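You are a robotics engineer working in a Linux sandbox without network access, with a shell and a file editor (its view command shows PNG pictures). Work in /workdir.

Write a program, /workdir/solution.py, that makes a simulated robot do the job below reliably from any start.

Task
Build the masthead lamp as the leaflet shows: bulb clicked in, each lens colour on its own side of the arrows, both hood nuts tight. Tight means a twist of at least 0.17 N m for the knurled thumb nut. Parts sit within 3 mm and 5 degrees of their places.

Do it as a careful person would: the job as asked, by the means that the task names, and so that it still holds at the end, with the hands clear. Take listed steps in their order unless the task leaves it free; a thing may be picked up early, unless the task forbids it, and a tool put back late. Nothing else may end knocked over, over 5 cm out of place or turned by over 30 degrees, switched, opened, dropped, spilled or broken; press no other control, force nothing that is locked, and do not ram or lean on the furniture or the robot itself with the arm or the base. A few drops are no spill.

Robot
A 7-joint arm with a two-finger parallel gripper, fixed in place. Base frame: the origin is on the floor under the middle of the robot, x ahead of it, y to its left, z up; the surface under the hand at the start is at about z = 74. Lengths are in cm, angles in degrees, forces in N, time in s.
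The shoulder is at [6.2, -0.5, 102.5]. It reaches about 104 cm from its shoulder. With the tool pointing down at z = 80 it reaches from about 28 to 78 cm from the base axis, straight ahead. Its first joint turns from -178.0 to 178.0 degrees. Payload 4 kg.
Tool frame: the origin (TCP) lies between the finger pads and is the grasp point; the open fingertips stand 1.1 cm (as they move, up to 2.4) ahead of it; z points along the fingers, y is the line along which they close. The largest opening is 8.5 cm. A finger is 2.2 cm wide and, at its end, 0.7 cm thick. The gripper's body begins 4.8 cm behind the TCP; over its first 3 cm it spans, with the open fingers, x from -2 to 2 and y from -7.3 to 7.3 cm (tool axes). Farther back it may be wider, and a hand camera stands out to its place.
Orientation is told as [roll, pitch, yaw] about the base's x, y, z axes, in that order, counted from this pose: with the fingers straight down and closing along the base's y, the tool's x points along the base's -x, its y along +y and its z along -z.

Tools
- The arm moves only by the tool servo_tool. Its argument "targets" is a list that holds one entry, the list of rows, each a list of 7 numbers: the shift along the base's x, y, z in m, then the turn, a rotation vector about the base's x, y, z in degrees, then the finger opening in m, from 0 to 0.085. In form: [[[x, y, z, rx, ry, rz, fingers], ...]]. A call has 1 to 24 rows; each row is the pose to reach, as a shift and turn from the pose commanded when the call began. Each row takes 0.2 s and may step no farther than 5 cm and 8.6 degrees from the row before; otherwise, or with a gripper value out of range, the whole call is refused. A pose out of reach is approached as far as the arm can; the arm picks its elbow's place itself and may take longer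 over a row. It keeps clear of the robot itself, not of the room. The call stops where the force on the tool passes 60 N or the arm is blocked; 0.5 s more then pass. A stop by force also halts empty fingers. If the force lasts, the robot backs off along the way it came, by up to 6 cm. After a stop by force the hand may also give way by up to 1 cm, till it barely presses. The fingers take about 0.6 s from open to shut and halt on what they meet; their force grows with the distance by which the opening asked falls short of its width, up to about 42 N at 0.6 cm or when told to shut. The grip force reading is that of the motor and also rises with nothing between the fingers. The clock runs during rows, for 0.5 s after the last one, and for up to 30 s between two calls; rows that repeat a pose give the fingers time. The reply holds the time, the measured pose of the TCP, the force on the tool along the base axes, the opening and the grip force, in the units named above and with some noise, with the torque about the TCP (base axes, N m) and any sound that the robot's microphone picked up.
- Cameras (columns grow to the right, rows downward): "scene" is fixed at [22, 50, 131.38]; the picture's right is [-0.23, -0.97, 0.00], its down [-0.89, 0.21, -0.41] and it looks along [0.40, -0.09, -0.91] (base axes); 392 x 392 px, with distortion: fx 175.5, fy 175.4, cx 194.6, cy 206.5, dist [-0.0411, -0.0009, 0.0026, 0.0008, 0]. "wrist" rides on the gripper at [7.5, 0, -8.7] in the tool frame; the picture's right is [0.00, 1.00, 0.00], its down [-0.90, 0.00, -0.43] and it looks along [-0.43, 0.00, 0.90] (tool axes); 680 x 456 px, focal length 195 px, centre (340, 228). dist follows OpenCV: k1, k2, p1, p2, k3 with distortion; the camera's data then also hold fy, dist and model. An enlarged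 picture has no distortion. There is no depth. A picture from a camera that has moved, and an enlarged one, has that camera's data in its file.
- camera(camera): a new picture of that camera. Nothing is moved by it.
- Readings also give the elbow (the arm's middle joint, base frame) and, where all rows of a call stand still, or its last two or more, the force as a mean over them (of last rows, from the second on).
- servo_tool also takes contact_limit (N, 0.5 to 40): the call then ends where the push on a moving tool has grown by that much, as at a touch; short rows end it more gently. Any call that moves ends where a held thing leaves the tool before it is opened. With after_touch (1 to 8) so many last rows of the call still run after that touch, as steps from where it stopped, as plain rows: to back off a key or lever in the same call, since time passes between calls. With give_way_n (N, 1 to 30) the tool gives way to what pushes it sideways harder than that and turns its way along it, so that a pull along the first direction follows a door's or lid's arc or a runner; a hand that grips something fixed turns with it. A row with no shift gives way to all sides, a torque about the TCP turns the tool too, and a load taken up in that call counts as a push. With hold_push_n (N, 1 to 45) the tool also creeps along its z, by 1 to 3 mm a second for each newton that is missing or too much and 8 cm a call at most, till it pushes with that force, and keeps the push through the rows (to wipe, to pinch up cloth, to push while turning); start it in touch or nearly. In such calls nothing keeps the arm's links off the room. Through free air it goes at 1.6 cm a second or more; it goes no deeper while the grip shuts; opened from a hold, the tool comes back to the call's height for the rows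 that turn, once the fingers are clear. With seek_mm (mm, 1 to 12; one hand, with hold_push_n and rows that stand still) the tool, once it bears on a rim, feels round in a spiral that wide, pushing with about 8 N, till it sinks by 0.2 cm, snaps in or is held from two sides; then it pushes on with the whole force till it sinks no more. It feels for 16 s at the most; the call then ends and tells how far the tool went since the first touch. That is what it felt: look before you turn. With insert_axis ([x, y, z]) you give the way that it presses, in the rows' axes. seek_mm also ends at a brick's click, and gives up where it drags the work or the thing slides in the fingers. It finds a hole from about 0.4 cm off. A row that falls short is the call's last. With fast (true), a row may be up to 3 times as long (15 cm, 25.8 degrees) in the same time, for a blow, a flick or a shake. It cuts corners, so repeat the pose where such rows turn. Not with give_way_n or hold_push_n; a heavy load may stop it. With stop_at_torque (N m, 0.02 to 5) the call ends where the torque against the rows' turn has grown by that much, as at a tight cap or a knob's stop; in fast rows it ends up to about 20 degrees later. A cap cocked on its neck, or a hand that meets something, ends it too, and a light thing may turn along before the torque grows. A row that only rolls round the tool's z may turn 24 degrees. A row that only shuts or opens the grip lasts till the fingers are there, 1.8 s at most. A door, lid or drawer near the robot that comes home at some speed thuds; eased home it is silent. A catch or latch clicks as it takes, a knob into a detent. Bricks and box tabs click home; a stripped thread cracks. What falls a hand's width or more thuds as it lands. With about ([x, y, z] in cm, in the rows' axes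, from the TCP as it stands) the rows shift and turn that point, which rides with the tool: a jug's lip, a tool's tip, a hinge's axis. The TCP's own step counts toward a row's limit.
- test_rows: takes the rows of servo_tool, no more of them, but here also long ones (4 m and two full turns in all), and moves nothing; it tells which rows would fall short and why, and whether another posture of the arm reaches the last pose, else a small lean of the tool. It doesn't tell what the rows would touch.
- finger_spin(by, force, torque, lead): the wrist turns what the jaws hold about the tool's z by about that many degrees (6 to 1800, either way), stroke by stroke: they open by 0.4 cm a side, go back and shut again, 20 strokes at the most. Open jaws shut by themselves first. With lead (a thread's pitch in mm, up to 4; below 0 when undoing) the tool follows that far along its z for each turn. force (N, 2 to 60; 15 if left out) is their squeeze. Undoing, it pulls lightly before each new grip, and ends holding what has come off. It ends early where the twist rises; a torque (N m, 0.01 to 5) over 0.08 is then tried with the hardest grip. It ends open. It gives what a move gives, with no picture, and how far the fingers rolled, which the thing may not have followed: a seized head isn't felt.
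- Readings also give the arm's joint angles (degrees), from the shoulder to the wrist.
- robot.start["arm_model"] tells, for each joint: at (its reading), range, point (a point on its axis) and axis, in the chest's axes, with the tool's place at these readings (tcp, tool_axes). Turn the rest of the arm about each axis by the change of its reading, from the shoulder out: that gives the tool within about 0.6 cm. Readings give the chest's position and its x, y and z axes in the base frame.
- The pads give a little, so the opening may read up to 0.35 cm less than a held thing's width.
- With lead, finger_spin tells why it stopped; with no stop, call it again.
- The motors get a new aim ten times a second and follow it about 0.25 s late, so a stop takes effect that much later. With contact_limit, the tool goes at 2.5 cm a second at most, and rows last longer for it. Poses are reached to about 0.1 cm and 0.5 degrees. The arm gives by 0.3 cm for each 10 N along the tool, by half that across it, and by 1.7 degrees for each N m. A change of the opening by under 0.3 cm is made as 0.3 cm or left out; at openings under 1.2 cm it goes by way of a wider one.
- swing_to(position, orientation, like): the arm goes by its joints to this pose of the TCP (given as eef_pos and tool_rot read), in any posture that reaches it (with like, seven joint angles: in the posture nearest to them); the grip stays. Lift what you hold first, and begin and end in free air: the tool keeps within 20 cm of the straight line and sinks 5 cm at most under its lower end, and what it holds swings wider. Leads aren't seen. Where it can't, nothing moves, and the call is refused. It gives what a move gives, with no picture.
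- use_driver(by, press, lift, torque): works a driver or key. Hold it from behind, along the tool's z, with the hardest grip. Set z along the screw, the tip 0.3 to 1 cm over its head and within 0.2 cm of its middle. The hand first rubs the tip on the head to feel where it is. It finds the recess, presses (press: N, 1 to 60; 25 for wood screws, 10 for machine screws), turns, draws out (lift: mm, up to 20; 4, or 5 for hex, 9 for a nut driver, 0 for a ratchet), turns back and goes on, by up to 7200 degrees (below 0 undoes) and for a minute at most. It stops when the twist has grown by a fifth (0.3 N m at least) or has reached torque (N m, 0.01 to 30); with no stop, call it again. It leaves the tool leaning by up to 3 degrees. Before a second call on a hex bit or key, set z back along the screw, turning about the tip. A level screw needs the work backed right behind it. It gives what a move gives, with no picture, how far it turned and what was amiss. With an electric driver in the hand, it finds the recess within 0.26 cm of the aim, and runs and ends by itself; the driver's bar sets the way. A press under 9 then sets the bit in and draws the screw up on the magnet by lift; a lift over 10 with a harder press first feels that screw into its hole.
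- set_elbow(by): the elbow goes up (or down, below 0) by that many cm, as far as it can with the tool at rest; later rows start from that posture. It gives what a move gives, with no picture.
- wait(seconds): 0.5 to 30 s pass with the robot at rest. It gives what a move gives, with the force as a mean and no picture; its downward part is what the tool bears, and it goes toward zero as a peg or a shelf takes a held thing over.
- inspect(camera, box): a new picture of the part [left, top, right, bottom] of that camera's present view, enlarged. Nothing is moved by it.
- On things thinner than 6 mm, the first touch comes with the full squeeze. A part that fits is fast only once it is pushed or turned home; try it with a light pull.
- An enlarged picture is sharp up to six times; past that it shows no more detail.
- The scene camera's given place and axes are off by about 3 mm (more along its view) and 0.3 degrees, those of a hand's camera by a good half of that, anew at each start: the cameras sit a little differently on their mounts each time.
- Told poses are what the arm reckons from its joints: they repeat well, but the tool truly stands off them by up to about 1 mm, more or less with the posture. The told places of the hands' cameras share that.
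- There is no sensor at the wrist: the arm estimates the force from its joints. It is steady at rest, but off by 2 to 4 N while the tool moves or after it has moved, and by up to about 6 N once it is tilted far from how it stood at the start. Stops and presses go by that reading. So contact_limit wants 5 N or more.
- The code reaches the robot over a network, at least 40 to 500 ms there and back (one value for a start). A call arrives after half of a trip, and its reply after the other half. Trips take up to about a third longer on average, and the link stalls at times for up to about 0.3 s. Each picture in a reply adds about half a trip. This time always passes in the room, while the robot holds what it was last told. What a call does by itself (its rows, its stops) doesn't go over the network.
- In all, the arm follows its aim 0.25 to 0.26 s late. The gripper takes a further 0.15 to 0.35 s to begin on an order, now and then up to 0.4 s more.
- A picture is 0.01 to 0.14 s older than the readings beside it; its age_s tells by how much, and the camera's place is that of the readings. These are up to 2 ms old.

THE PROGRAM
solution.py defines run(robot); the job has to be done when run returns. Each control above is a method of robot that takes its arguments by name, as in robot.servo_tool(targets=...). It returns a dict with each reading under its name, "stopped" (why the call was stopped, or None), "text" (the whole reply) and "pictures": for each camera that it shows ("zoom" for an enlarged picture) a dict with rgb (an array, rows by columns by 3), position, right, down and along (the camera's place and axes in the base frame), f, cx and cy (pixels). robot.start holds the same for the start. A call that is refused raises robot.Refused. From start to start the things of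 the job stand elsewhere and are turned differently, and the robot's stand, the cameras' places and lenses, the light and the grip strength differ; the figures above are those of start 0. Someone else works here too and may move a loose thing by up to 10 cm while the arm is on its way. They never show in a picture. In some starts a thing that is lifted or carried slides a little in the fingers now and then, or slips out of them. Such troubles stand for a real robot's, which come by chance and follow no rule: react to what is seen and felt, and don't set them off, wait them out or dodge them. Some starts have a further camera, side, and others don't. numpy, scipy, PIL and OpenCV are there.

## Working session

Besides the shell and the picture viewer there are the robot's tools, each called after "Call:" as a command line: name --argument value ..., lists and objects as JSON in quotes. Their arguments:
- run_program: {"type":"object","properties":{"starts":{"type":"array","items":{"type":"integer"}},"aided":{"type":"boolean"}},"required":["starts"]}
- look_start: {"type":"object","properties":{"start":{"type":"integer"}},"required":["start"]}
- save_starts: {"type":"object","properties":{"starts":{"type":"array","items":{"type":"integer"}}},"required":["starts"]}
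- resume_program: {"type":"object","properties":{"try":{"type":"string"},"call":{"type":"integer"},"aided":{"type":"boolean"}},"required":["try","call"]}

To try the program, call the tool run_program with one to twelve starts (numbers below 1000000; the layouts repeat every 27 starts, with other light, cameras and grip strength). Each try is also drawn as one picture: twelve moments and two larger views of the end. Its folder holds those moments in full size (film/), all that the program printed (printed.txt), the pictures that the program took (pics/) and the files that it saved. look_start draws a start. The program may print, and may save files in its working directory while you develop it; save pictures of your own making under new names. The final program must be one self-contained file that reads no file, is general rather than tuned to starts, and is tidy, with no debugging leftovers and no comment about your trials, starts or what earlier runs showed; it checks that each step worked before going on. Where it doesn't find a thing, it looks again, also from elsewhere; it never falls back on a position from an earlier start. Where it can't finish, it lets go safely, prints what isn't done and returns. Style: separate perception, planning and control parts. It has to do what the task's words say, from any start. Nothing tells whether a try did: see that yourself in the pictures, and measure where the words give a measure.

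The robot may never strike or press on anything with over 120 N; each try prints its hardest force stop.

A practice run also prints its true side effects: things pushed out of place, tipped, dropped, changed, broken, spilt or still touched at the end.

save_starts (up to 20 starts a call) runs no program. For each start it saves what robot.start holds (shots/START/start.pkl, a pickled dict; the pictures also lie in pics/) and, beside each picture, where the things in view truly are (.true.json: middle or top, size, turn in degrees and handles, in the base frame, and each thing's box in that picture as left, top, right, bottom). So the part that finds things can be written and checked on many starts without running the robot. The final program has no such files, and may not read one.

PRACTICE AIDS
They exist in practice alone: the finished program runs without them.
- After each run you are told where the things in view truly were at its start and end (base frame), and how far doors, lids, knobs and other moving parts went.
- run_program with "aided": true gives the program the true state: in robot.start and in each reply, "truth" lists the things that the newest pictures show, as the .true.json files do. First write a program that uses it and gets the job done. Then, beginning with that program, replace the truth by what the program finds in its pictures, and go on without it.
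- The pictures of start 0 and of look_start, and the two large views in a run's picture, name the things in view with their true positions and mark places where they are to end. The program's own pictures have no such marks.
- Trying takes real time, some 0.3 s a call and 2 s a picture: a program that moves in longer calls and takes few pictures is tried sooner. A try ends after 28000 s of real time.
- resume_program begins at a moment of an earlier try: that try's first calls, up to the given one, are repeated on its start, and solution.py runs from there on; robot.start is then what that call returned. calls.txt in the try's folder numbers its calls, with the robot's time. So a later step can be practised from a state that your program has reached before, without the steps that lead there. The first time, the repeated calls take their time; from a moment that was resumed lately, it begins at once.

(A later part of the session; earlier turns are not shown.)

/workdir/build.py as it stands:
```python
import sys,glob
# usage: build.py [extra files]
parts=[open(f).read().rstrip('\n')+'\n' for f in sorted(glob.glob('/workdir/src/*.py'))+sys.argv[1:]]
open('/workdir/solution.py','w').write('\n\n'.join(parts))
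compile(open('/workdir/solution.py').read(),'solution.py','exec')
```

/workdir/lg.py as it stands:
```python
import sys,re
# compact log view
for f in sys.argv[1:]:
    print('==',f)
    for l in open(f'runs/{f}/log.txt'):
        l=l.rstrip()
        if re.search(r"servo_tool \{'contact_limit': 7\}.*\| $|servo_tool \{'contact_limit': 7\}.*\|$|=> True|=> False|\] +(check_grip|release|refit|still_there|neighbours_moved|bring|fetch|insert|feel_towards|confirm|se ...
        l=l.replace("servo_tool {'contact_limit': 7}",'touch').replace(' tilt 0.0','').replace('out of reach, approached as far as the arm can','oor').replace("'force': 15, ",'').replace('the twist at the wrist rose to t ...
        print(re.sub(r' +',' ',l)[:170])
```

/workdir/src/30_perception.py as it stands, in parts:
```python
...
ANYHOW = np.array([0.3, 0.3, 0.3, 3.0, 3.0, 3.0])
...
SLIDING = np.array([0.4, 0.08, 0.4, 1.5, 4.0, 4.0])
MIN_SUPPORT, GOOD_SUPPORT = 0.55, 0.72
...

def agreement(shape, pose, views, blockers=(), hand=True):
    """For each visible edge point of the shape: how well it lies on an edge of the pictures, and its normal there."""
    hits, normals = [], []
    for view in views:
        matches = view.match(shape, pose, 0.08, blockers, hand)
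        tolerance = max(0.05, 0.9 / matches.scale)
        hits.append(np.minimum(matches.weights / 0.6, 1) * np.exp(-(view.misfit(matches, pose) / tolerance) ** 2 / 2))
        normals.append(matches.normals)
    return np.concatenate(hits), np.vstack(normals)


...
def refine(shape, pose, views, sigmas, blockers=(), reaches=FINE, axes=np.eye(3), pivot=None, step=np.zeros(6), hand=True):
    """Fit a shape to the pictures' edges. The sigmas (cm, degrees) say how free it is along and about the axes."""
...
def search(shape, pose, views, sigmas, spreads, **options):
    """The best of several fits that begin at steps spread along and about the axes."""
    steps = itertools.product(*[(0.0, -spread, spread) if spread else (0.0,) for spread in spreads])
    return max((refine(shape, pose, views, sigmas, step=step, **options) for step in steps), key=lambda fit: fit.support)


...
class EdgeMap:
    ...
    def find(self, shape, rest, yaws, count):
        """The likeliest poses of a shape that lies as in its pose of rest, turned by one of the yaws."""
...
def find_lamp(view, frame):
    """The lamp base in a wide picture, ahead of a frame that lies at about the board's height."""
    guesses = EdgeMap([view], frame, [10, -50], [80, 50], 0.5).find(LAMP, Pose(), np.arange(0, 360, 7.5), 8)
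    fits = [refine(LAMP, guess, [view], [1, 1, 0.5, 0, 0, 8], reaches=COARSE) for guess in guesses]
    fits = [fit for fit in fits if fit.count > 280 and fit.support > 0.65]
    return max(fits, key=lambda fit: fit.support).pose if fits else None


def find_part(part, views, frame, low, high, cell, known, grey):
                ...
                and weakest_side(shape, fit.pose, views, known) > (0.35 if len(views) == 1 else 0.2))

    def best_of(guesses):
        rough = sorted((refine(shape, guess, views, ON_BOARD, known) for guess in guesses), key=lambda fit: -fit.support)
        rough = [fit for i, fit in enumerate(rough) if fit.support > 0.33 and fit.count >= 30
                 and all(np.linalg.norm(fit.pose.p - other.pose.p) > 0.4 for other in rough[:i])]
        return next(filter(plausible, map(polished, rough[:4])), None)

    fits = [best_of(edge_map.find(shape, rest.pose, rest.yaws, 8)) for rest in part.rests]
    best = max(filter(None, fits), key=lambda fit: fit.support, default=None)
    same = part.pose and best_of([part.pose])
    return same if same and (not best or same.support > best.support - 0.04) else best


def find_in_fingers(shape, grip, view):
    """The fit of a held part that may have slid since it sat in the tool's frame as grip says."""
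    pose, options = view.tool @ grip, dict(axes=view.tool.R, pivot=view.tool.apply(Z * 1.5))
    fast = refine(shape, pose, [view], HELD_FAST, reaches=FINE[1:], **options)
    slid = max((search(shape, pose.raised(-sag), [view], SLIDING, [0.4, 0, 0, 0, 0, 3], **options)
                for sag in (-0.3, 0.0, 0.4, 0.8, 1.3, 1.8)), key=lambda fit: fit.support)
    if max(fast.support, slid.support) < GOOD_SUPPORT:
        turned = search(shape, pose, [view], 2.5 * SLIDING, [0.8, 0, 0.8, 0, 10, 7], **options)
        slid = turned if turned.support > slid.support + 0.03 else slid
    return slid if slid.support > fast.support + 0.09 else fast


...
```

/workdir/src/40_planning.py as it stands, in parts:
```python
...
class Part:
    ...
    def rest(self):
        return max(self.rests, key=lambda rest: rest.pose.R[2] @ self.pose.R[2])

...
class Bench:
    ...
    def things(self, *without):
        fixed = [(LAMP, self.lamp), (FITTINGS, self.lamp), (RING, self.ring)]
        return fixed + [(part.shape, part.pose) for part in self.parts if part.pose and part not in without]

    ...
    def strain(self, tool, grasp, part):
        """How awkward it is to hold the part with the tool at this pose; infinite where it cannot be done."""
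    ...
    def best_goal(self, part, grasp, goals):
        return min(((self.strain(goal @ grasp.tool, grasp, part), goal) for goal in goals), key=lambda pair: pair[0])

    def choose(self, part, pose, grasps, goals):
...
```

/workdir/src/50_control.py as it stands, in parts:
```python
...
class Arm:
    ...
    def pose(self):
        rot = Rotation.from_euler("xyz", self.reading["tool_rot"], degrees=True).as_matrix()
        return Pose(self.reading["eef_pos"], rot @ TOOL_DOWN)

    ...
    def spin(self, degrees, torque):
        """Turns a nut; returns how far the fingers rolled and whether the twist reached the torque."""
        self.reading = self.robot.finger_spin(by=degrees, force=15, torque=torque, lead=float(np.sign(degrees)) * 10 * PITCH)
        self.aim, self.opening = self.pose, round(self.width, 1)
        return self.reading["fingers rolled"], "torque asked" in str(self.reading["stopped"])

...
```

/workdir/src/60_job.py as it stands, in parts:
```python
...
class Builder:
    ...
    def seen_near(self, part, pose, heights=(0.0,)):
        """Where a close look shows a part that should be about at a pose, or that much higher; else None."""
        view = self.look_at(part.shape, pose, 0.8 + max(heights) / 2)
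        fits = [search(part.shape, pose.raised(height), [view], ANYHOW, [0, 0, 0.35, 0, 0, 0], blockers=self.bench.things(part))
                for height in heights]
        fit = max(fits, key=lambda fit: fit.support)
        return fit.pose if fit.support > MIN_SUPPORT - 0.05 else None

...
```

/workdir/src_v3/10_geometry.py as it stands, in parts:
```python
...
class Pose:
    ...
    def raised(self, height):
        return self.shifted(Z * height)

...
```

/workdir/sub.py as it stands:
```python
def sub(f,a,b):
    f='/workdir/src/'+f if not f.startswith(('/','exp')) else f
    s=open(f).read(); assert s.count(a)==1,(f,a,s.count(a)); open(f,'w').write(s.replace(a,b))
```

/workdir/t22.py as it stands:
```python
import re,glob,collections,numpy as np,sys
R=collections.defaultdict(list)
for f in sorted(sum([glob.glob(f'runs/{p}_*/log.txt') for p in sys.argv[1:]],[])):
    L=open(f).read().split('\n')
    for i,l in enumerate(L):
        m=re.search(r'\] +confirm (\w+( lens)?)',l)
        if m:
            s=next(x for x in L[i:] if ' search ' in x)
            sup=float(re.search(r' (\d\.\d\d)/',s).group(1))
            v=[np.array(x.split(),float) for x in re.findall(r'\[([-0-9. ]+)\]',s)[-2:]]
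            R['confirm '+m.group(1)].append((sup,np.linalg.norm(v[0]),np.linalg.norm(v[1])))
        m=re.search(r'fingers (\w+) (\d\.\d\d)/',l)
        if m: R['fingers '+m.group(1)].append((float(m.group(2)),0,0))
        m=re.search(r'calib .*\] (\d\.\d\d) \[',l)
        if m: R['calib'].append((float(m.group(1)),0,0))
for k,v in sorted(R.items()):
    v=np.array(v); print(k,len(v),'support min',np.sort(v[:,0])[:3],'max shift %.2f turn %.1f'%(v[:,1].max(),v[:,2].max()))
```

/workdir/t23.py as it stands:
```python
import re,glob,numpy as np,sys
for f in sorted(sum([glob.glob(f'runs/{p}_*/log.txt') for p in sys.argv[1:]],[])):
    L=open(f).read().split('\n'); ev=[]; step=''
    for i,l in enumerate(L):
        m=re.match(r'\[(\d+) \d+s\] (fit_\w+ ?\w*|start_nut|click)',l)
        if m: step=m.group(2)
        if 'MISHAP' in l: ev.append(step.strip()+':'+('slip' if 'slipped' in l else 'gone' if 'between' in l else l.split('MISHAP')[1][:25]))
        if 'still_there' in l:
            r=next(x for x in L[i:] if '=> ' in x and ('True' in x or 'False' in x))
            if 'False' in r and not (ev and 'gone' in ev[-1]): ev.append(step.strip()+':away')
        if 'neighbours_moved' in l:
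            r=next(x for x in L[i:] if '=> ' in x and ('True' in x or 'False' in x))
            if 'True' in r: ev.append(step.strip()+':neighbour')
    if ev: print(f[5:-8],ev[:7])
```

```bash
cd /workdir && python3 - <<'E'
from sub import sub
sub('30_perception.py',"""        return next(filter(plausible, map(polished, rough[:4])), None)
""","""        fits = []
        for fit in filter(plausible, map(polished, rough[:4])):
            fits.append(fit)
            if fit.support > GOOD_SUPPORT:
                break
        return best_fit(fits)
""")
sub('30_perception.py',"""    fits = [best_of(edge_map.find(shape, rest.pose, rest.yaws, 8)) for rest in part.rests]
    best = max(filter(None, fits), key=lambda fit: fit.support, default=None)
""","""    best = best_fit(best_of(edge_map.find(shape, rest.pose, rest.yaws, 8)) for rest in part.rests)
""")
sub('30_perception.py',"""def agreement(shape""","""def best_fit(fits):
    return max(filter(None, fits), key=lambda fit: fit.support, default=None)


def agreement(shape""")
sub('30_perception.py',"return max((refine(shape, pose, views, sigmas, step=step, **options) for step in steps), key=lambda fit: fit.support)","return best_fit(refine(shape, pose, views, sigmas, step=step, **options) for step in steps)")
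sub('30_perception.py',"""    fits = [fit for fit in fits if fit.count > 280 and fit.support > 0.65]
    return max(fits, key=lambda fit: fit.support).pose if fits else None
""","""    best = best_fit(fit for fit in fits if fit.count > 280 and fit.support > 0.65)
    return best and best.pose
""")
sub('30_perception.py',"""    slid = max((search(shape, pose.raised(-sag), [view], SLIDING, [0.4, 0, 0, 0, 0, 3], **options)
                for sag in (-0.3, 0.0, 0.4, 0.8, 1.3, 1.8)), key=lambda fit: fit.support)
""","""    slid = best_fit(search(shape, pose.raised(-sag), [view], SLIDING, [0.4, 0, 0, 0, 0, 3], **options)
                    for sag in (-0.3, 0.0, 0.4, 0.8, 1.3, 1.8))
""")
sub('60_job.py',"""        fits = [search(part.shape, pose.raised(height), [view], ANYHOW, [0, 0, 0.35, 0, 0, 0], blockers=self.bench.things(part))
                for height in heights]
        fit = max(fits, key=lambda fit: fit.support)
""","""        fit = best_fit(search(part.shape, pose.raised(height), [view], ANYHOW, [0, 0, 0.35, 0, 0, 0],
                              blockers=self.bench.things(part)) for height in heights)
""")
sub('40_planning.py',"""        return min(((self.strain(goal @ grasp.tool, grasp, part), goal) for goal in goals), key=lambda pair: pair[0])
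""","""        options = ((self.strain(goal @ grasp.tool, grasp, part), goal) for goal in goals)
        return min(options, key=lambda option: option[0], default=(np.inf, None))
""")
sub('50_control.py','return self.reading["fingers rolled"], ','return self.reading.get("fingers rolled", 0.0), ')
E
python3 t16.py 036 025 2>&1 | tail -24
```

```text
036_start100  0.81r0 0.90r0 0.84r0 0.87r0 0.79r1 0.83r0 0.83r0 28s
036_start101  0.83r0 0.90r0 0.81r0 0.86r0 0.80r1 0.82r0 0.78r0 32s
036_start102  0.81r0 0.75r0 0.89r0 0.83r0 0.77r1 0.79r0 0.79r0 27s
036_start103  0.80r0 0.81r0 0.87r0 0.81r0 0.67r1(d6.0) 0.78r0 0.77r0 31s
036_start104  0.75r0 0.76r0 0.82r0 0.83r0 0.79r1 0.75r0 0.75r0 29s
036_start105  0.79r0 0.88r0 0.79r0 0.82r0 0.79r1 0.83r0 0.80r0 27s
036_start106  0.67r0 0.65r0 0.77r0 0.78r0 0.76r1 0.77r0 0.76r0 28s
036_start107  0.79r0 0.85r0 0.80r0 0.82r0 0.76r1 0.76r0 0.72r0 25s
036_start108  0.77r0 0.87r0 0.77r0 0.80r0 0.69r1 0.75r0 0.74r0 31s
036_start109  0.80r0 0.84r0 0.83r0 0.82r0 0.75r1 0.81r0 0.77r0 26s
036_start110  0.77r0 0.79r0 0.85r0 0.85r0 0.69r1 0.77r0 0.76r0 26s
036_start111  0.82r0 0.85r0 0.85r0 0.77r0 0.70r1 0.83r0 0.79r0 30s
025_start1  0.80r0 0.83r0 0.85r0 0.83r0 0.73r1 0.83r0 0.75r0 25s
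025_start10  0.81r0 0.89r0 0.81r0 0.82r0 0.81r1 0.84r0 0.80r0 26s
025_start11  0.76r0 0.75r0 0.82r0 0.88r0 0.69r1 0.80r0 0.78r0 29s
025_start12  0.79r0 0.88r0 0.80r0 0.84r0 0.75r1 0.79r0 0.76r0 27s
025_start13  0.81r0 0.90r0 0.91r0 0.86r0 0.81r1 0.83r0 0.80r0 29s
025_start14  0.75r0 0.79r0 0.72r0 0.84r0 0.76r1 0.77r0 0.76r0 27s
025_start15  0.83r0 0.91r0 0.81r0 0.88r0 0.82r1 0.83r0 0.81r0 31s
025_start2  0.75r0 0.82r0 0.85r0 0.83r0 0.70r1 0.79r0 0.76r0 28s
025_start4  0.76r0 0.82r0 0.75r0 0.86r0 0.75r1 0.78r0 0.74r0 28s
025_start5  0.79r0 0.83r0 0.85r0 0.81r0 0.75r1 0.80r0 0.77r0 30s
025_start8  0.80r0 0.86r0 0.82r0 0.84r0 0.74r1(d11.5) 0.81r0 0.75r0 28s
025_start9  0.78r0 0.86r0 0.79r0 0.77r0 0.77r1 0.77r0 0.72r0 26s
```

```bash
cd /workdir && python3 build.py exp/debug.py && python3 -c "import solution" && grep -c _b64 solution.py; df -h /workdir | tail -1
```

```text
0
/dev/vda        252G  5.0G   77G   7% /
```

Call:
run_program --starts '[112,113,114,115,116,117,118,119,120,121,122,123]'

```text
start 112: the program ran to its end; ended at 1009 s after 285 calls; force stops 0; side effects: none; picture: runs/037_start112/film.png
truly, at the start (base frame, cm): red sector lens middle [72.2, 30.2, 78.2], turned 125.0 degrees; green sector lens middle [19.9, 72.0, 78.2], turned 29.0 degrees; white sector lens middle [12.4, 65.6, 78.2], turned 79.0 degrees; lamp hood middle [51.3, 24.1, 76.8], turned 32.0 degrees; masthead bulb middle [30.3, 40.9, 76.2], turned -144.0 degrees; knurled thumb nut middle [26.4, 37.9, 75.9], turned -169.0 degrees; knurled thumb nut middle [12.7, 54.6, 75.9], turned 179.0 degrees; masthead lamp base middle [41.3, 48.5, 81.1], turned -45.0 degrees
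truly, at the end (base frame, cm): red sector lens middle [42.0, 45.1, 82.2], turned -78.0 degrees; white sector lens middle [43.7, 50.7, 82.2], turned 45.0 degrees; lamp hood middle [40.7, 47.9, 86.8], turned -45.0 degrees; knurled thumb nut middle [46.7, 46.2, 86.4], turned 119.0 degrees; knurled thumb nut middle [39.1, 53.8, 86.4], turned 12.0 degrees; masthead lamp base middle [41.4, 48.5, 81.1], turned -45.0 degrees; lamp work board middle [39.2, 46.3, 75.1], turned -45.0 degrees; masthead lamp leaflet middle [60.4, 68.4, 87.3], turned -37.0 degrees
29 Trouble: the bulb is not between the fingers.
130 Trouble: the part slipped out of the fingers.
The lamp is built.

start 113: the program ran to its end; ended at 762 s after 226 calls; force stops 0; side effects: none; picture: runs/037_start113/film.png
truly, at the start (base frame, cm): red sector lens middle [50.9, 31.2, 78.2], turned -91.0 degrees; green sector lens middle [10.6, 59.5, 78.2], turned -29.0 degrees; white sector lens middle [19.2, 63.9, 78.2], turned -131.0 degrees; lamp hood middle [54.6, 9.5, 76.8], turned 14.0 degrees; masthead bulb middle [41.0, 27.4, 76.2], turned 48.0 degrees; knurled thumb nut middle [24.5, 49.5, 75.9], turned -64.0 degrees; knurled thumb nut middle [34.3, 26.2, 75.9], turned -50.0 degrees; masthead lamp base middle [41.4, 41.4, 81.1], turned -45.0 degrees; lamp work board middle [39.2, 39.2, 75.1], turned -45.0 degrees
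truly, at the end (base frame, cm): green sector lens middle [38.0, 42.0, 82.2], turned 169.0 degrees; white sector lens middle [43.5, 43.7, 82.2], turned 45.0 degrees; lamp hood middle [40.8, 40.9, 86.8], turned -45.0 degrees; knurled thumb nut middle [39.1, 46.7, 86.4], turned 161.0 degrees; knurled thumb nut middle [46.7, 39.2, 86.4], turned -82.0 degrees; masthead lamp base middle [41.4, 41.4, 81.1], turned -45.0 degrees; lamp work board middle [39.2, 39.2, 75.1], turned -45.0 degrees; masthead lamp leaflet middle [60.7, 60.7, 87.3], turned -48.0 degrees
The lamp is built.

start 114: the program ran to its end; ended at 879 s after 241 calls; force stops 0; side effects: none; picture: runs/037_start114/film.png
truly, at the start (base frame, cm): red sector lens middle [52.5, -35.1, 78.2], turned 110.0 degrees; green sector lens middle [51.5, 22.6, 78.2], turned 40.0 degrees; white sector lens middle [32.0, 15.8, 78.2], turned 152.0 degrees; lamp hood middle [37.4, -34.0, 76.8], turned 177.0 degrees; masthead bulb middle [37.8, -41.1, 76.3], turned 78.0 degrees; knurled thumb nut middle [29.5, -0.7, 75.9], turned 73.0 degrees; knurled thumb nut middle [37.4, 23.5, 75.9], turned 54.0 degrees; masthead lamp base middle [48.5, -5.0, 81.1], turned -90.0 degrees; lamp work board middle [45.5, -5.0, 75.1], turned -90.0 degrees
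truly, at the end (base frame, cm): green sector lens middle [46.5, -2.1, 82.2], turned 123.0 degrees; lamp hood middle [47.7, -5.0, 86.8], turned -89.0 degrees; knurled thumb nut middle [50.7, -10.4, 86.4], turned 64.0 degrees; knurled thumb nut middle [50.7, 0.3, 86.4], turned 143.0 degrees; masthead lamp base middle [48.5, -5.0, 81.1], turned -90.0 degrees; lamp work board middle [45.5, -5.0, 75.1], turned -90.0 degrees; masthead lamp leaflet middle [77.3, -1.2, 87.3], turned -97.0 degrees
The lamp is built.

start 115: the program ran to its end; ended at 809 s after 238 calls; force stops 0; side effects: none; picture: runs/037_start115/film.png
truly, at the start (base frame, cm): red sector lens middle [70.9, 13.4, 78.2], turned -43.0 degrees; green sector lens middle [27.6, 31.0, 78.2], turned 81.0 degrees; white sector lens middle [24.9, 44.6, 78.2], turned -140.0 degrees; lamp hood middle [57.7, 4.1, 76.8], turned 129.0 degrees; masthead bulb middle [32.6, 42.0, 76.2], turned -105.0 degrees; knurled thumb nut middle [19.1, 31.5, 75.9], turned 27.0 degrees; knurled thumb nut middle [14.9, 46.3, 75.9], turned 159.0 degrees; masthead lamp base middle [41.4, 34.3, 81.1], turned -45.0 degrees; lamp work board middle [39.2, 32.2, 75.1], turned -45.0 degrees; masthead lamp leaflet middle [60.6, 55.4, 87.3], turned -55.0 degrees
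truly, at the end (base frame, cm): red sector lens middle [42.0, 30.9, 82.2], turned -79.0 degrees; lamp hood middle [40.8, 33.7, 86.8], turned -45.0 degrees; knurled thumb nut middle [46.7, 32.1, 86.4], turned -53.0 degrees; knurled thumb nut middle [39.1, 39.7, 86.4], turned -106.0 degrees; masthead lamp base middle [41.4, 34.3, 81.1], turned -45.0 degrees; lamp work board middle [39.2, 32.2, 75.1], turned -45.0 degrees; masthead lamp leaflet middle [60.6, 55.4, 87.3], turned -55.0 degrees
151 Trouble: the hood is not between the fingers.
The lamp is built.

start 116: the program ran to its end; ended at 946 s after 257 calls; force stops 0; side effects: none; picture: runs/037_start116/film.png
truly, at the start (base frame, cm): red sector lens middle [39.5, 23.6, 78.2], turned 128.0 degrees; green sector lens middle [6.3, 44.0, 78.2], turned -109.0 degrees; white sector lens middle [26.6, 25.5, 78.2], turned 25.0 degrees; lamp hood middle [51.0, 12.2, 76.8], turned -42.0 degrees; masthead bulb middle [65.1, 12.9, 76.2], turned 18.0 degrees; knurled thumb nut middle [29.9, 64.1, 75.9], turned -152.0 degrees; knurled thumb nut middle [20.0, 42.9, 75.9], turned 7.0 degrees; masthead lamp base middle [37.8, 37.8, 81.1], turned -45.0 degrees; lamp work board middle [35.7, 35.7, 75.1], turned -45.0 degrees; masthead lamp leaflet middle [53.4, 59.9, 87.3], turned -43.0 degrees
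truly, at the end (base frame, cm): green sector lens middle [34.4, 38.5, 82.2], turned 169.0 degrees; lamp hood middle [37.2, 37.2, 86.8], turned -44.0 degrees; knurled thumb nut middle [43.2, 35.6, 86.4], turned -176.0 degrees; knurled thumb nut middle [35.6, 43.2, 86.4], turned -25.0 degrees; masthead lamp base middle [37.8, 37.8, 81.1], turned -45.0 degrees; lamp work board middle [35.7, 35.7, 75.1], turned -45.0 degrees; masthead lamp leaflet middle [53.4, 59.9, 87.3], turned -43.0 degrees
217 Trouble: the nut is not between the fingers.
The lamp is built.

start 117: the program ran to its end; ended at 826 s after 219 calls; force stops 0; side effects: none; picture: runs/037_start117/film.png
truly, at the start (base frame, cm): red sector lens middle [76.5, 10.8, 78.2], turned -76.0 degrees; green sector lens middle [35.2, 39.5, 78.2], turned 118.0 degrees; white sector lens middle [33.2, 27.8, 78.2], turned -89.0 degrees; lamp hood middle [60.6, 5.7, 76.8], turned -81.0 degrees; masthead bulb middle [57.9, 25.0, 76.2], turned -122.0 degrees; knurled thumb nut middle [24.7, 56.0, 75.9], turned 99.0 degrees; knurled thumb nut middle [34.7, 45.6, 75.9], turned -130.0 degrees; masthead lamp base middle [48.4, 34.3, 81.1], turned -45.0 degrees; lamp work board middle [46.3, 32.2, 75.1], turned -45.0 degrees
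truly, at the end (base frame, cm): green sector lens middle [45.0, 35.0, 82.2], turned 169.0 degrees; lamp hood middle [47.8, 33.7, 86.8], turned -45.0 degrees; knurled thumb nut middle [46.2, 39.7, 86.4], turned -166.0 degrees; knurled thumb nut middle [53.8, 32.1, 86.4], turned -140.0 degrees; masthead lamp base middle [48.4, 34.3, 81.1], turned -45.0 degrees; lamp work board middle [46.3, 32.2, 75.1], turned -45.0 degrees; masthead lamp leaflet middle [70.3, 52.3, 87.3], turned -54.0 degrees
133 Trouble: the hood is not between the fingers.
The lamp is built.

start 118: the program ran to its end; ended at 814 s after 219 calls; force stops 0; side effects: none; picture: runs/037_start118/film.png
truly, at the start (base frame, cm): red sector lens middle [50.5, -41.6, 78.2], turned -132.0 degrees; green sector lens middle [32.9, 7.4, 78.2], turned 111.0 degrees; white sector lens middle [32.0, -0.9, 78.2], turned 130.0 degrees; lamp hood middle [35.6, -32.8, 76.8], turned 8.0 degrees; masthead bulb middle [37.9, -15.5, 76.2], turned -148.0 degrees; knurled thumb nut middle [46.4, 32.0, 75.9], turned 128.0 degrees; knurled thumb nut middle [50.3, 26.0, 75.9], turned -127.0 degrees; masthead lamp base middle [48.5, -5.0, 81.1], turned -90.0 degrees; lamp work board middle [45.5, -5.0, 75.1], turned -90.0 degrees; masthead lamp leaflet middle [75.0, 2.8, 87.3], turned -95.0 degrees
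truly, at the end (base frame, cm): green sector lens middle [46.5, -2.1, 82.2], turned 124.0 degrees; lamp hood middle [47.7, -5.0, 86.8], turned -90.0 degrees; knurled thumb nut middle [50.7, 0.4, 86.4], turned -171.0 degrees; knurled thumb nut middle [50.7, -10.4, 86.4], turned -149.0 degrees; masthead lamp base middle [48.5, -5.0, 81.1], turned -90.0 degrees; lamp work board middle [45.5, -5.0, 75.1], turned -90.0 degrees; masthead lamp leaflet middle [75.0, 2.8, 87.3], turned -95.0 degrees
The lamp is built.

start 119: the program ran to its end; ended at 770 s after 212 calls; force stops 0; side effects: none; picture: runs/037_start119/film.png
truly, at the start (base frame, cm): red sector lens middle [69.0, 19.4, 78.2], turned 155.0 degrees; green sector lens middle [10.4, 49.5, 78.2], turned -106.0 degrees; white sector lens middle [28.0, 55.2, 78.2], turned 107.0 degrees; lamp hood middle [55.4, 9.0, 76.8], turned 147.0 degrees; masthead bulb middle [42.6, 20.2, 76.3], turned -127.0 degrees; knurled thumb nut middle [29.2, 29.9, 75.9], turned 125.0 degrees; knurled thumb nut middle [35.3, 23.7, 75.9], turned 91.0 degrees; masthead lamp base middle [44.9, 37.8, 81.1], turned -45.0 degrees; lamp work board middle [42.8, 35.7, 75.1], turned -45.0 degrees
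truly, at the end (base frame, cm): lamp hood middle [44.3, 37.3, 86.8], turned -44.0 degrees; knurled thumb nut middle [50.3, 35.6, 86.4], turned 58.0 degrees; knurled thumb nut middle [42.7, 43.2, 86.4], turned 145.0 degrees; masthead lamp base middle [44.9, 37.8, 81.1], turned -45.0 degrees; lamp work board middle [42.8, 35.7, 75.1], turned -45.0 degrees; masthead lamp leaflet middle [68.9, 53.5, 87.3], turned -39.0 degrees
The lamp is built.

start 120: the program ran to its end; ended at 827 s after 227 calls; force stops 0; side effects: none; picture: runs/037_start120/film.png
truly, at the start (base frame, cm): red sector lens middle [42.4, 20.3, 78.2], turned 134.0 degrees; green sector lens middle [17.5, 65.8, 78.2], turned -117.0 degrees; white sector lens middle [13.9, 43.6, 78.2], turned -112.0 degrees; lamp hood middle [57.0, 17.4, 76.8], turned 151.0 degrees; masthead bulb middle [30.6, 46.0, 76.2], turned -106.0 degrees; knurled thumb nut middle [12.5, 61.2, 75.9], turned 6.0 degrees; knurled thumb nut middle [34.4, 23.1, 75.9], turned -120.0 degrees; masthead lamp base middle [41.3, 41.4, 81.1], turned -45.0 degrees; lamp work board middle [39.2, 39.3, 75.1], turned -45.0 degrees; masthead lamp leaflet middle [63.8, 57.5, 87.3], turned -38.0 degrees
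truly, at the end (base frame, cm): red sector lens middle [42.1, 38.0, 82.2], turned -79.0 degrees; green sector lens middle [37.9, 42.1, 82.2], turned 169.0 degrees; white sector lens middle [43.6, 43.7, 82.2], turned 45.0 degrees; lamp hood middle [40.8, 40.8, 86.8], turned -44.0 degrees; masthead bulb middle [41.4, 41.4, 82.2], turned -23.0 degrees; knurled thumb nut middle [46.7, 39.2, 86.4], turned -24.0 degrees; knurled thumb nut middle [39.1, 46.7, 86.4], turned -73.0 degrees; masthead lamp base middle [41.4, 41.4, 81.1], turned -45.0 degrees; lamp work board middle [39.2, 39.3, 75.1], turned -45.0 degrees; masthead lamp leaflet middle [63.8, 57.5, 87.3], turned -38.0 degrees
The lamp is built.

start 121: the program ran to its end; ended at 828 s after 242 calls; force stops 0; side effects: none; picture: runs/037_start121/film.png
truly, at the start (base frame, cm): red sector lens middle [47.5, 7.2, 78.2], turned -160.0 degrees; green sector lens middle [14.3, 46.2, 78.2], turned 10.0 degrees; white sector lens middle [26.7, 43.7, 78.2], turned -43.0 degrees; lamp hood middle [61.9, -1.1, 76.8], turned 94.0 degrees; masthead bulb middle [50.4, 17.7, 76.2], turned 8.0 degrees; knurled thumb nut middle [40.7, 14.8, 75.9], turned 84.0 degrees; knurled thumb nut middle [24.7, 24.1, 75.9], turned 82.0 degrees; masthead lamp base middle [44.9, 30.8, 81.1], turned -45.0 degrees
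truly, at the end (base frame, cm): green sector lens middle [41.5, 31.5, 82.2], turned 169.0 degrees; lamp hood middle [44.3, 30.3, 86.8], turned -45.0 degrees; knurled thumb nut middle [42.7, 36.1, 86.4], turned -15.0 degrees; knurled thumb nut middle [50.3, 28.6, 86.4], turned 88.0 degrees; masthead lamp base middle [44.9, 30.8, 81.1], turned -45.0 degrees; lamp work board middle [42.8, 28.7, 75.1], turned -45.0 degrees; masthead lamp leaflet middle [60.3, 53.3, 87.3], turned -51.0 degrees
30 Trouble: the bulb is not between the fingers.
The lamp is built.

start 122: the program ran to its end; ended at 740 s after 208 calls; force stops 0; side effects: none; picture: runs/037_start122/film.png
truly, at the start (base frame, cm): red sector lens middle [73.2, 23.4, 78.2], turned 145.0 degrees; green sector lens middle [21.3, 61.1, 78.2], turned -4.0 degrees; white sector lens middle [27.0, 58.3, 78.2], turned 137.0 degrees; lamp hood middle [53.5, 18.6, 76.8], turned 13.0 degrees; masthead bulb middle [33.0, 34.5, 76.2], turned -47.0 degrees; knurled thumb nut middle [43.1, 31.5, 75.9], turned -86.0 degrees; knurled thumb nut middle [23.0, 40.5, 75.9], turned 69.0 degrees; masthead lamp base middle [44.9, 44.9, 81.1], turned -45.0 degrees; lamp work board middle [42.8, 42.8, 75.1], turned -45.0 degrees
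truly, at the end (base frame, cm): red sector lens middle [45.6, 41.4, 82.2], turned -79.0 degrees; green sector lens middle [41.5, 45.6, 82.2], turned 169.0 degrees; white sector lens middle [47.2, 47.2, 82.2], turned 45.0 degrees; lamp hood middle [44.3, 44.3, 86.8], turned -45.0 degrees; masthead bulb middle [44.9, 44.9, 82.2], turned -151.0 degrees; knurled thumb nut middle [50.3, 42.7, 86.4], turned -154.0 degrees; knurled thumb nut middle [42.7, 50.3, 86.4], turned 105.0 degrees; masthead lamp base middle [44.9, 44.9, 81.1], turned -45.0 degrees; lamp work board middle [42.8, 42.8, 75.1], turned -45.0 degrees; masthead lamp leaflet middle [66.4, 62.2, 87.3], turned -39.0 degrees
The lamp is built.

start 123: the program ran to its end; ended at 776 s after 207 calls; force stops 0; side effects: none; picture: runs/037_start123/film.png
truly, at the start (base frame, cm): red sector lens middle [70.3, 26.5, 78.2], turned 126.0 degrees; green sector lens middle [18.2, 63.0, 78.2], turned 59.0 degrees; white sector lens middle [21.9, 69.6, 78.2], turned -148.0 degrees; lamp hood middle [53.8, 20.1, 76.8], turned -20.0 degrees; masthead bulb middle [48.2, 34.9, 76.2], turned -110.0 degrees; knurled thumb nut middle [25.9, 46.8, 75.9], turned 93.0 degrees; knurled thumb nut middle [30.8, 36.1, 75.9], turned -153.0 degrees; masthead lamp base middle [41.3, 48.5, 81.1], turned -45.0 degrees; lamp work board middle [39.2, 46.3, 75.1], turned -45.0 degrees
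truly, at the end (base frame, cm): green sector lens middle [37.9, 49.1, 82.2], turned 169.0 degrees; white sector lens middle [43.6, 50.7, 82.2], turned 45.0 degrees; lamp hood middle [40.7, 47.9, 86.8], turned -45.0 degrees; knurled thumb nut middle [39.1, 53.8, 86.4], turned -68.0 degrees; knurled thumb nut middle [46.7, 46.2, 86.4], turned 156.0 degrees; masthead lamp base middle [41.4, 48.5, 81.1], turned -45.0 degrees; lamp work board middle [39.2, 46.3, 75.1], turned -45.0 degrees; masthead lamp leaflet middle [58.5, 71.6, 87.3], turned -44.0 degrees
The lamp is built.
```

```bash
cd /workdir && python3 t23.py 037; python3 t22.py 037; python3 lg.py 037_start112 | grep -A32 "slipped out" | cut -c1-150; grep -H "heard: snap" runs/037_*/log.txt | sed -E 's/runs\/([^/]*).*F (\[[^]]*\]).*/\2/' | tr '\n' ';'; grep -H -i "hardest press\|out of reach" runs/037_*/log.txt | grep -v set_elbow | cut -c1-220 | head -3; grep -h finger_spin runs/037_*/log.txt | grep -i "torque asked" | sed -E "s/.*'torque': ([0-9.]*).*rolled: ([0-9.-]*).*/\1:\2/" | tr '\n' ' '
```

```text
037_start112 ['fit_bulb:gone', 'fit_lens green:slip']
037_start115 ['fit_hood:gone']
037_start116 ['start_nut:gone']
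037_start117 ['fit_hood:gone']
037_start121 ['fit_bulb:gone']
calib 12 support min [0.75 0.75 0.76] max shift 0.00 turn 0.0
confirm bulb 12 support min [0.82 0.83 0.84] max shift 0.52 turn 2.1
confirm green lens 12 support min [0.87 0.88 0.89] max shift 0.19 turn 0.9
confirm hood 12 support min [0.77 0.79 0.79] max shift 0.14 turn 0.5
confirm nut 24 support min [0.81 0.82 0.82] max shift 0.11 turn 0.8
confirm red lens 12 support min [0.82 0.83 0.84] max shift 0.27 turn 1.6
confirm white lens 12 support min [0.77 0.81 0.83] max shift 0.17 turn 1.3
fingers BULB 32 support min [0.72 0.75 0.76] max shift 0.00 turn 0.0
fingers HOOD 12 support min [0.69 0.71 0.74] max shift 0.00 turn 0.0
fingers NUT 26 support min [0.7  0.7  0.71] max shift 0.00 turn 0.0
fingers SIDE_LENS 26 support min [0.79 0.8  0.8 ] max shift 0.00 turn 0.0
fingers STERN_LENS 12 support min [0.75 0.77 0.79] max shift 0.00 turn 0.0
[130 320s] MISHAP the part slipped out of the fingers
[130 320s] recover
[132 323s] fit_lens green lens -56.25
[132 323s] seek green lens
[132 323s] survey
[138 331s] find hood ('0.83/397', 'P([ 9.96 23.39 0. ] 76.9)')
[138 331s] find green lens ('0.81/224', 'P([ -7.33 -25.12 4.61] 10.8 tilt 90.0)')
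[138 331s] find white lens ('0.90/206', 'P([ 10.97 -30.78 0. ] -146.2)')
[138 331s] find nut ('0.85/346', 'P([17.97 -3.1 0. ] -5.2)')
[138 331s] find nut ('0.80/231', 'P([ 15.87 -24.6 0. ] -5.1)')
[138 331s] choose -> None 0.0s
[138 331s] detour -> ['G(tilt 90 cost 1.2 op 7.3)', 'P([ 1.53 -16.33 4.54] -34.2 tilt 90.0)'] 0.3s
[140 365s] find green lens ('0.86/90', 'P([ -7.34 -25.16 4.61] 10.8 tilt 90.0)')
[141 365s] refine STERN_LENS 0.89/83 d(tool) [ 0.01 -0. 0. ] [ 0.01 -0. -0.05]
[141 365s] take green lens G(tilt 90 cost 1.2 op 7.3)
[144 371s] refine SIDE_LENS 0.88/88 d(tool) [ 0.02 -0.01 0. ] [ 0.01 0. -0.04]
[145 374s] lower P([ 1.53 -16.33 4.54] -34.2 tilt 90.0)
[148 380s] fingers SIDE_LENS 0.89/70 d(tool) [-0.03 0. 0.11] [-0.1 0.32 -0.11]
[151 386s] > touch at [ 4.16 -17.79 2.5 ] F [0.4, 1.1, 1.1] w 5.95 | stopped in row 10: touch
[151 388s] => -0.00
[153 393s] choose -> ['G(tilt 45 cost 3.8 op 8.5)', 'P([ 7.81 -16.03 0. ] 164.9)'] 0.2s
[155 399s] find green lens ('0.88/90', 'P([ 1.53 -16.32 4.54] -34.2 tilt 90.0)')
[156 399s] refine STERN_LENS 0.00/0 d(tool) [0. 0. 0.] [0. 0. 0.]
[156 399s] refine NUT 0.80/60 d(tool) [-0. 0.07 -0. ] [-0. -0. 0.]
[156 399s] refine NUT 0.00/0 d(tool) [0. 0. 0.] [0. 0. 0.]
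[156 399s] take green lens G(tilt 45 cost 3.8 op 8.5)
[159 408s] refine SIDE_LENS 0.85/90 d(tool) [0.02 0.01 0.02] [-0.01 0. 0.01]
[160 410s] lower P([ 7.81 -16.03 0. ] 164.9)
[164 420s] fingers SIDE_LENS 0.91/78 d(tool) [0.04 0. 0.04] [-0.01 0.11 -0.12]
[167 427s] > touch at [ 5.62 -15.47 3.68] F [1.4, -0.2, -0.7] w 7.24 | stopped in row 10: touch
[167 430s] => -0.03
[169 434s] choose -> ['G(tilt 0 cost 0.0 op 2.4)', 'P([0. 0. 3.96] -56.2)'] 0.2s
[173 448s] find green lens ('0.89/99', 'P([ 7.94 -16.03 0. ] 165.1)')
[0.7, -1.6, 18.9];[-2.0, -2.2, 25.7];[-1.3, 0.5, 26.0];[-3.1, -0.8, 15.9];[-1.1, -1.1, 30.5];[-0.7, -0.8, 18.7];[-2.6, 1.5, 20.8];[-3.5, -3.8, 35.9];[-2.7, -0.6, 28.5];[-1.3, -2.2, 25.7];[0.1, -0.1, 16.6];[-2.4, -1.2, 21.0];0.3:380.0 0.3:1.0 0.3:233.0 0.3:1.0 0.3:374.0 0.3:1.0 0.3:253.0 0.3:1.0 0.3:359.0 0.3:331.0 0.3:0.0 0.3:360.0 0.3:2.0 0.3:375.0 0.3:1.0 0.3:366.0 0.3:2.0 0.3:359.0 0.3:1.0 0.3:347.0 0.3:2.0 0.3:359.0 0.3:1.0 0.3:366.0 0.3:2.0 0.3:353.0 0.3:2.0 0.3:232.0 0.3:2.0 0.3:356.0 0.3:2.0 0.3:382.0 0.3:2.0 0.3:374.0 0.3:2.0 0.3:365.0 0.3:2.0 0.3:369.0 0.3:1.0 0.3:222.0 0.3:1.0 0.3:371.0 0.3:1.0 0.3:371.0 0.3:2.0 0.3:355.0 0.3:2.0 0.3:259.0 0.3:2.0 
```

View /workdir/runs/037_start120/film.png

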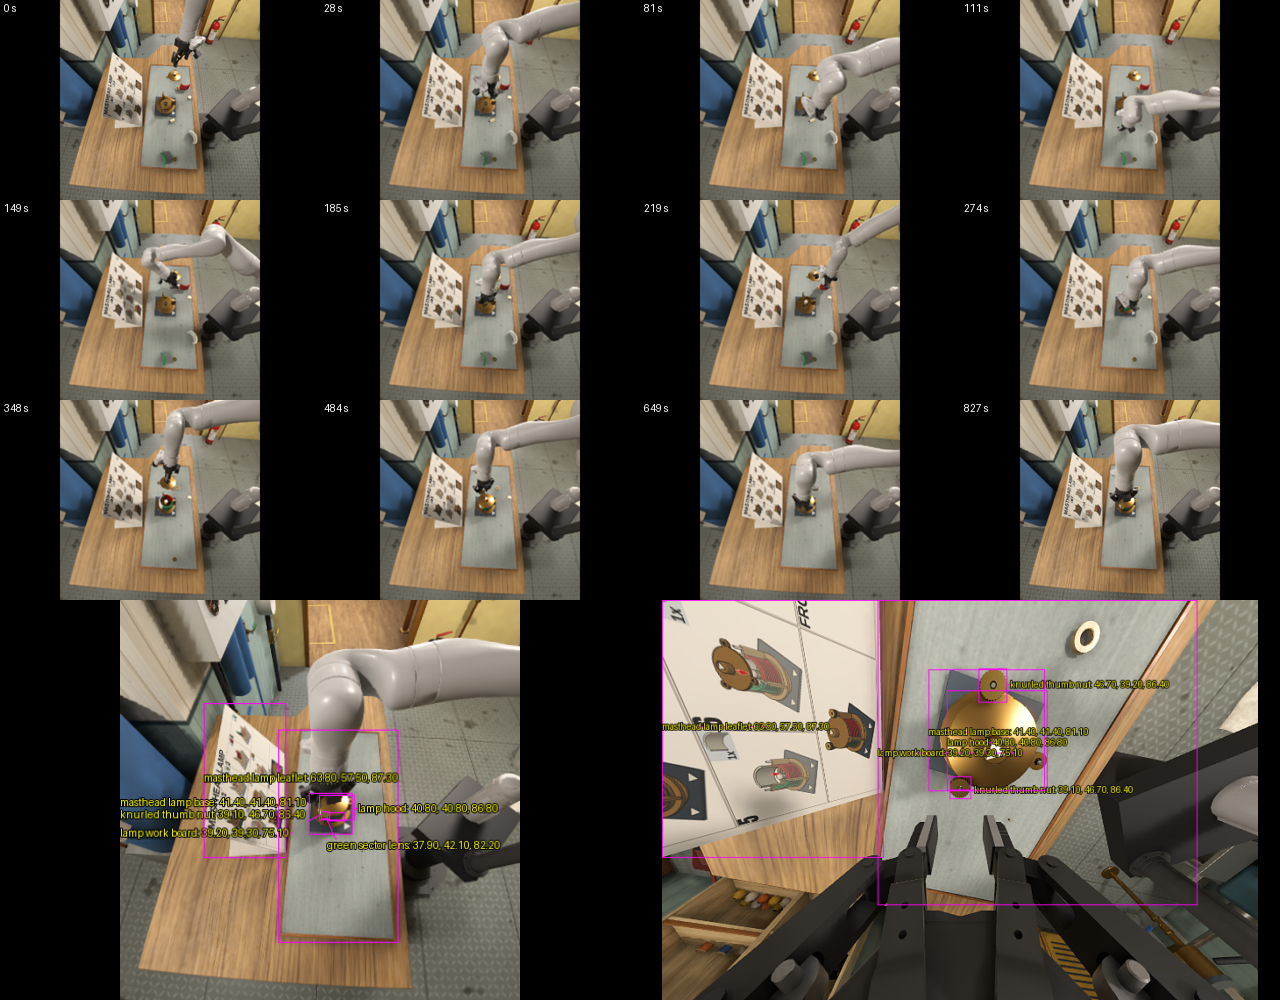

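```bash
cd /workdir && python3 lg.py 037_start114 | sed -n '/start_nut/,$p' | grep "finger_spin\|=> P\|find nut\|choose" | cut -c1-170
```

```text
[165 334s] choose -> None 0.0s
[167 337s] find nut ('0.86/114', 'P([18.94 -4.29 0. ] 4.0)')
[179 365s] choose -> ['G(tilt 0 cost 0.0 op 3.9)', 'P([-2.22 5.37 11.05] 15.0)'] 0.3s
[181 368s] find nut ('0.83/114', 'P([ 4.1 -14.92 0. ] 2.7)')
[195 391s] > finger_spin {'by': 360, 'torque': 0.3, 'lead': 1.0} at [-2.2 5.33 13.53] F [-0.2, 2.0, -1.2] w 3.55 | fingers rolled: 360.0 ; strokes: 4
[196 423s] => P([-2.25 5.43 11.02] 15.0 tilt 0.2)
[198 424s] > finger_spin {'by': 720, 'torque': 0.3, 'lead': 1.0} at [-2.18 5.33 13.63] F [-0.4, 1.1, -1.3] w 3.55 | fingers rolled: 720.0 ; strokes: 6
[199 483s] => P([-2.25 5.43 10.84] 15.0 tilt 0.2)
[201 484s] > finger_spin {'by': 720, 'torque': 0.3, 'lead': 1.0} at [-2.2 5.37 13.41] F [1.4, -0.1, -1.6] w 3.55 | fingers rolled: 720.0 ; strokes: 6
[202 542s] => P([-2.23 5.43 10.63] 15.0 tilt 0.4)
[204 544s] > finger_spin {'by': 720, 'torque': 0.3, 'lead': 1.0} at [-2.2 5.3 13.53] F [1.2, 1.2, -1.0] w 3.55 | fingers rolled: 359.0 ; strokes: 5 ; stopped: TORQUE
[205 585s] => P([-2.26 5.43 10.53] 15.0 tilt 0.2)
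[207 586s] > finger_spin {'by': 720, 'torque': 0.3, 'lead': 1.0} at [-2.2 5.35 13.57] F [0.8, -0.6, 0.1] w 3.52 | fingers rolled: 331.0 ; strokes: 6 ; stopped: TORQUE
[208 636s] => P([-2.26 5.43 10.52] 15.0 tilt 0.5)
[210 638s] > finger_spin {'by': 720, 'torque': 0.3, 'lead': 1.0} at [-2.29 5.41 13.59] F [-0.3, 0.8, -1.9] w 3.52 | fingers rolled: 0.0 ; strokes: 2 ; stopped: TORQUE
[211 650s] => P([-2.28 5.44 10.52] 15.0 tilt 0.5)
[211 650s] choose -> ['G(tilt 0 cost 0.0 op 3.9)', 'P([-2.22 -5.37 11.05] 105.0)'] 0.2s
[214 656s] find nut ('0.84/114', 'P([ 11.1 -28.49 0. ] -1.6)')
[227 679s] > finger_spin {'by': 360, 'torque': 0.3, 'lead': 1.0} at [-2.19 -5.33 13.5 ] F [0.2, 0.7, -1.0] w 3.52 | fingers rolled: 360.0 ; strokes: 3
[228 701s] => P([-2.18 -5.31 11.01] 105.0 tilt 0.7)
[230 703s] > finger_spin {'by': 720, 'torque': 0.3, 'lead': 1.0} at [-2.18 -5.34 13.57] F [0.6, 0.8, -0.7] w 3.52 | fingers rolled: 720.0 ; strokes: 6
[231 761s] => P([-2.16 -5.31 10.81] 105.0 tilt 0.7)
[233 763s] > finger_spin {'by': 720, 'torque': 0.3, 'lead': 1.0} at [-2.24 -5.35 13.35] F [-0.8, 0.9, -1.0] w 3.52 | fingers rolled: 720.0 ; strokes: 6
[234 821s] => P([-2.17 -5.28 10.61] 105.0 tilt 0.9)
[236 822s] > finger_spin {'by': 720, 'torque': 0.3, 'lead': 1.0} at [-2.2 -5.36 13.47] F [-0.9, -0.5, -0.3] w 3.52 | fingers rolled: 360.0 ; strokes: 5 ; stopped: TORQUE
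[237 863s] => P([-2.24 -5.3 10.5 ] 105.0 tilt 0.5)
[239 864s] > finger_spin {'by': 720, 'torque': 0.3, 'lead': 1.0} at [-2.2 -5.29 13.56] F [0.0, 1.8, -1.4] w 3.52 | fingers rolled: 2.0 ; strokes: 2 ; stopped: TORQUE
[240 876s] => P([-2.23 -5.28 10.52] 105.0 tilt 0.6)
```

```bash
cd /workdir && python3 lg.py 037_start114 | grep "find nut\|detour\|lower P\|fingers NUT" | cut -c1-150; grep -h finger_spin runs/037_start114/calls.txt | sed -n 4,6p | cut -c1-250
```

```text
[23 45s] find nut ('0.78/347', 'P([19.03 -4.31 0. ] 2.5)')
[23 45s] find nut ('0.74/231', 'P([ 11.09 -28.43 0. ] -2.9)')
[23 45s] detour -> ['G(tilt 90 cost 4.2 op 5.8)', 'P([-0.9 19.74 1.05] 33.6 tilt 90.0)'] 0.8s
[31 92s] lower P([-0.9 19.74 1.05] 33.6 tilt 90.0)
[165 334s] detour -> ['G(tilt 12 cost 1.0 op 3.9)', 'P([ 4. -15. 0.] 2.5)'] 0.8s
[167 337s] find nut ('0.86/114', 'P([18.94 -4.29 0. ] 4.0)')
[171 346s] lower P([ 4. -15. 0.] 2.5)
[174 351s] fingers NUT 0.82/82 d(tool) [ 0.01 -0.03 0.01] [-0. -0.08 0.01]
[181 368s] find nut ('0.83/114', 'P([ 4.1 -14.92 0. ] 2.7)')
[189 385s] fingers NUT 0.75/82 d(tool) [ 0.01 -0.04 0.01] [ 0.01 -0.11 -0.01]
[214 656s] find nut ('0.84/114', 'P([ 11.1 -28.49 0. ] -1.6)')
[221 672s] fingers NUT 0.77/79 d(tool) [-0.01 -0.05 -0.01] [-0.01 -0.12 0.01]
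204 584.7 s finger_spin
207 636.5 s finger_spin
210 649.6 s finger_spin
```

```bash
cd /workdir && cat build.py; python3 build.py; head -30 solution.py; wc solution.py; awk 'length>130' solution.py | wc -l; python3 -m pyflakes solution.py 2>&1 | head; python3 - <<'E'
import ast,re,collections
s=open('solution.py').read(); t=ast.parse(s)
names=set()
for n in ast.walk(t):
    if isinstance(n,(ast.FunctionDef,ast.ClassDef)): names.add(n.name)
    if isinstance(n,ast.Name) and isinstance(n.ctx,ast.Store): names.add(n.id)
    if isinstance(n,ast.Attribute) and isinstance(n.ctx,ast.Store): names.add(n.attr)
    if isinstance(n,ast.arg): names.add(n.arg)
print('once:',[n for n in names if len(re.findall(r'\b'+n+r'\b',s))<2])
E
awk 'length>130 {print NR": "$0}' solution.py
```

```text
import sys,glob
# usage: build.py [extra files]
parts=[open(f).read().rstrip('\n')+'\n' for f in sorted(glob.glob('/workdir/src/*.py'))+sys.argv[1:]]
open('/workdir/solution.py','w').write('\n\n'.join(parts))
compile(open('/workdir/solution.py').read(),'solution.py','exec')
import collections
import functools
import itertools

import cv2
import numpy as np
from scipy.spatial import ConvexHull
from scipy.spatial.transform import Rotation


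# ----------------------------------------------------------------------------
# Geometry
# ----------------------------------------------------------------------------

X, Y, Z = np.eye(3)
TOOL_DOWN = np.diag([-1.0, 1.0, -1.0])


def unit(v):
    v = np.asarray(v, float)
    return v / np.linalg.norm(v, axis=-1, keepdims=True)


def turn(axis, degrees):
    return Rotation.from_rotvec(unit(axis) * degrees, degrees=True).as_matrix()


def turn_vector(rot):
    return Rotation.from_matrix(rot).as_rotvec(degrees=True)

 1472  8388 72409 solution.py
2
python3.13: No module named pyflakes
once: ['__matmul__', 'run']
1119:         self.arm.move(self.arm.aim.raised(max(0.0, height - self.arm.aim.p[2])), Pose(foot + polar(46, ahead, height), self.arm.aim.R))
1121:             lookouts = (Pose(foot + polar(reach, bearing, height), tool_axes(bearing + yaw, 8)) for yaw in (0, 25, -25) for reach in (46, 52))
```

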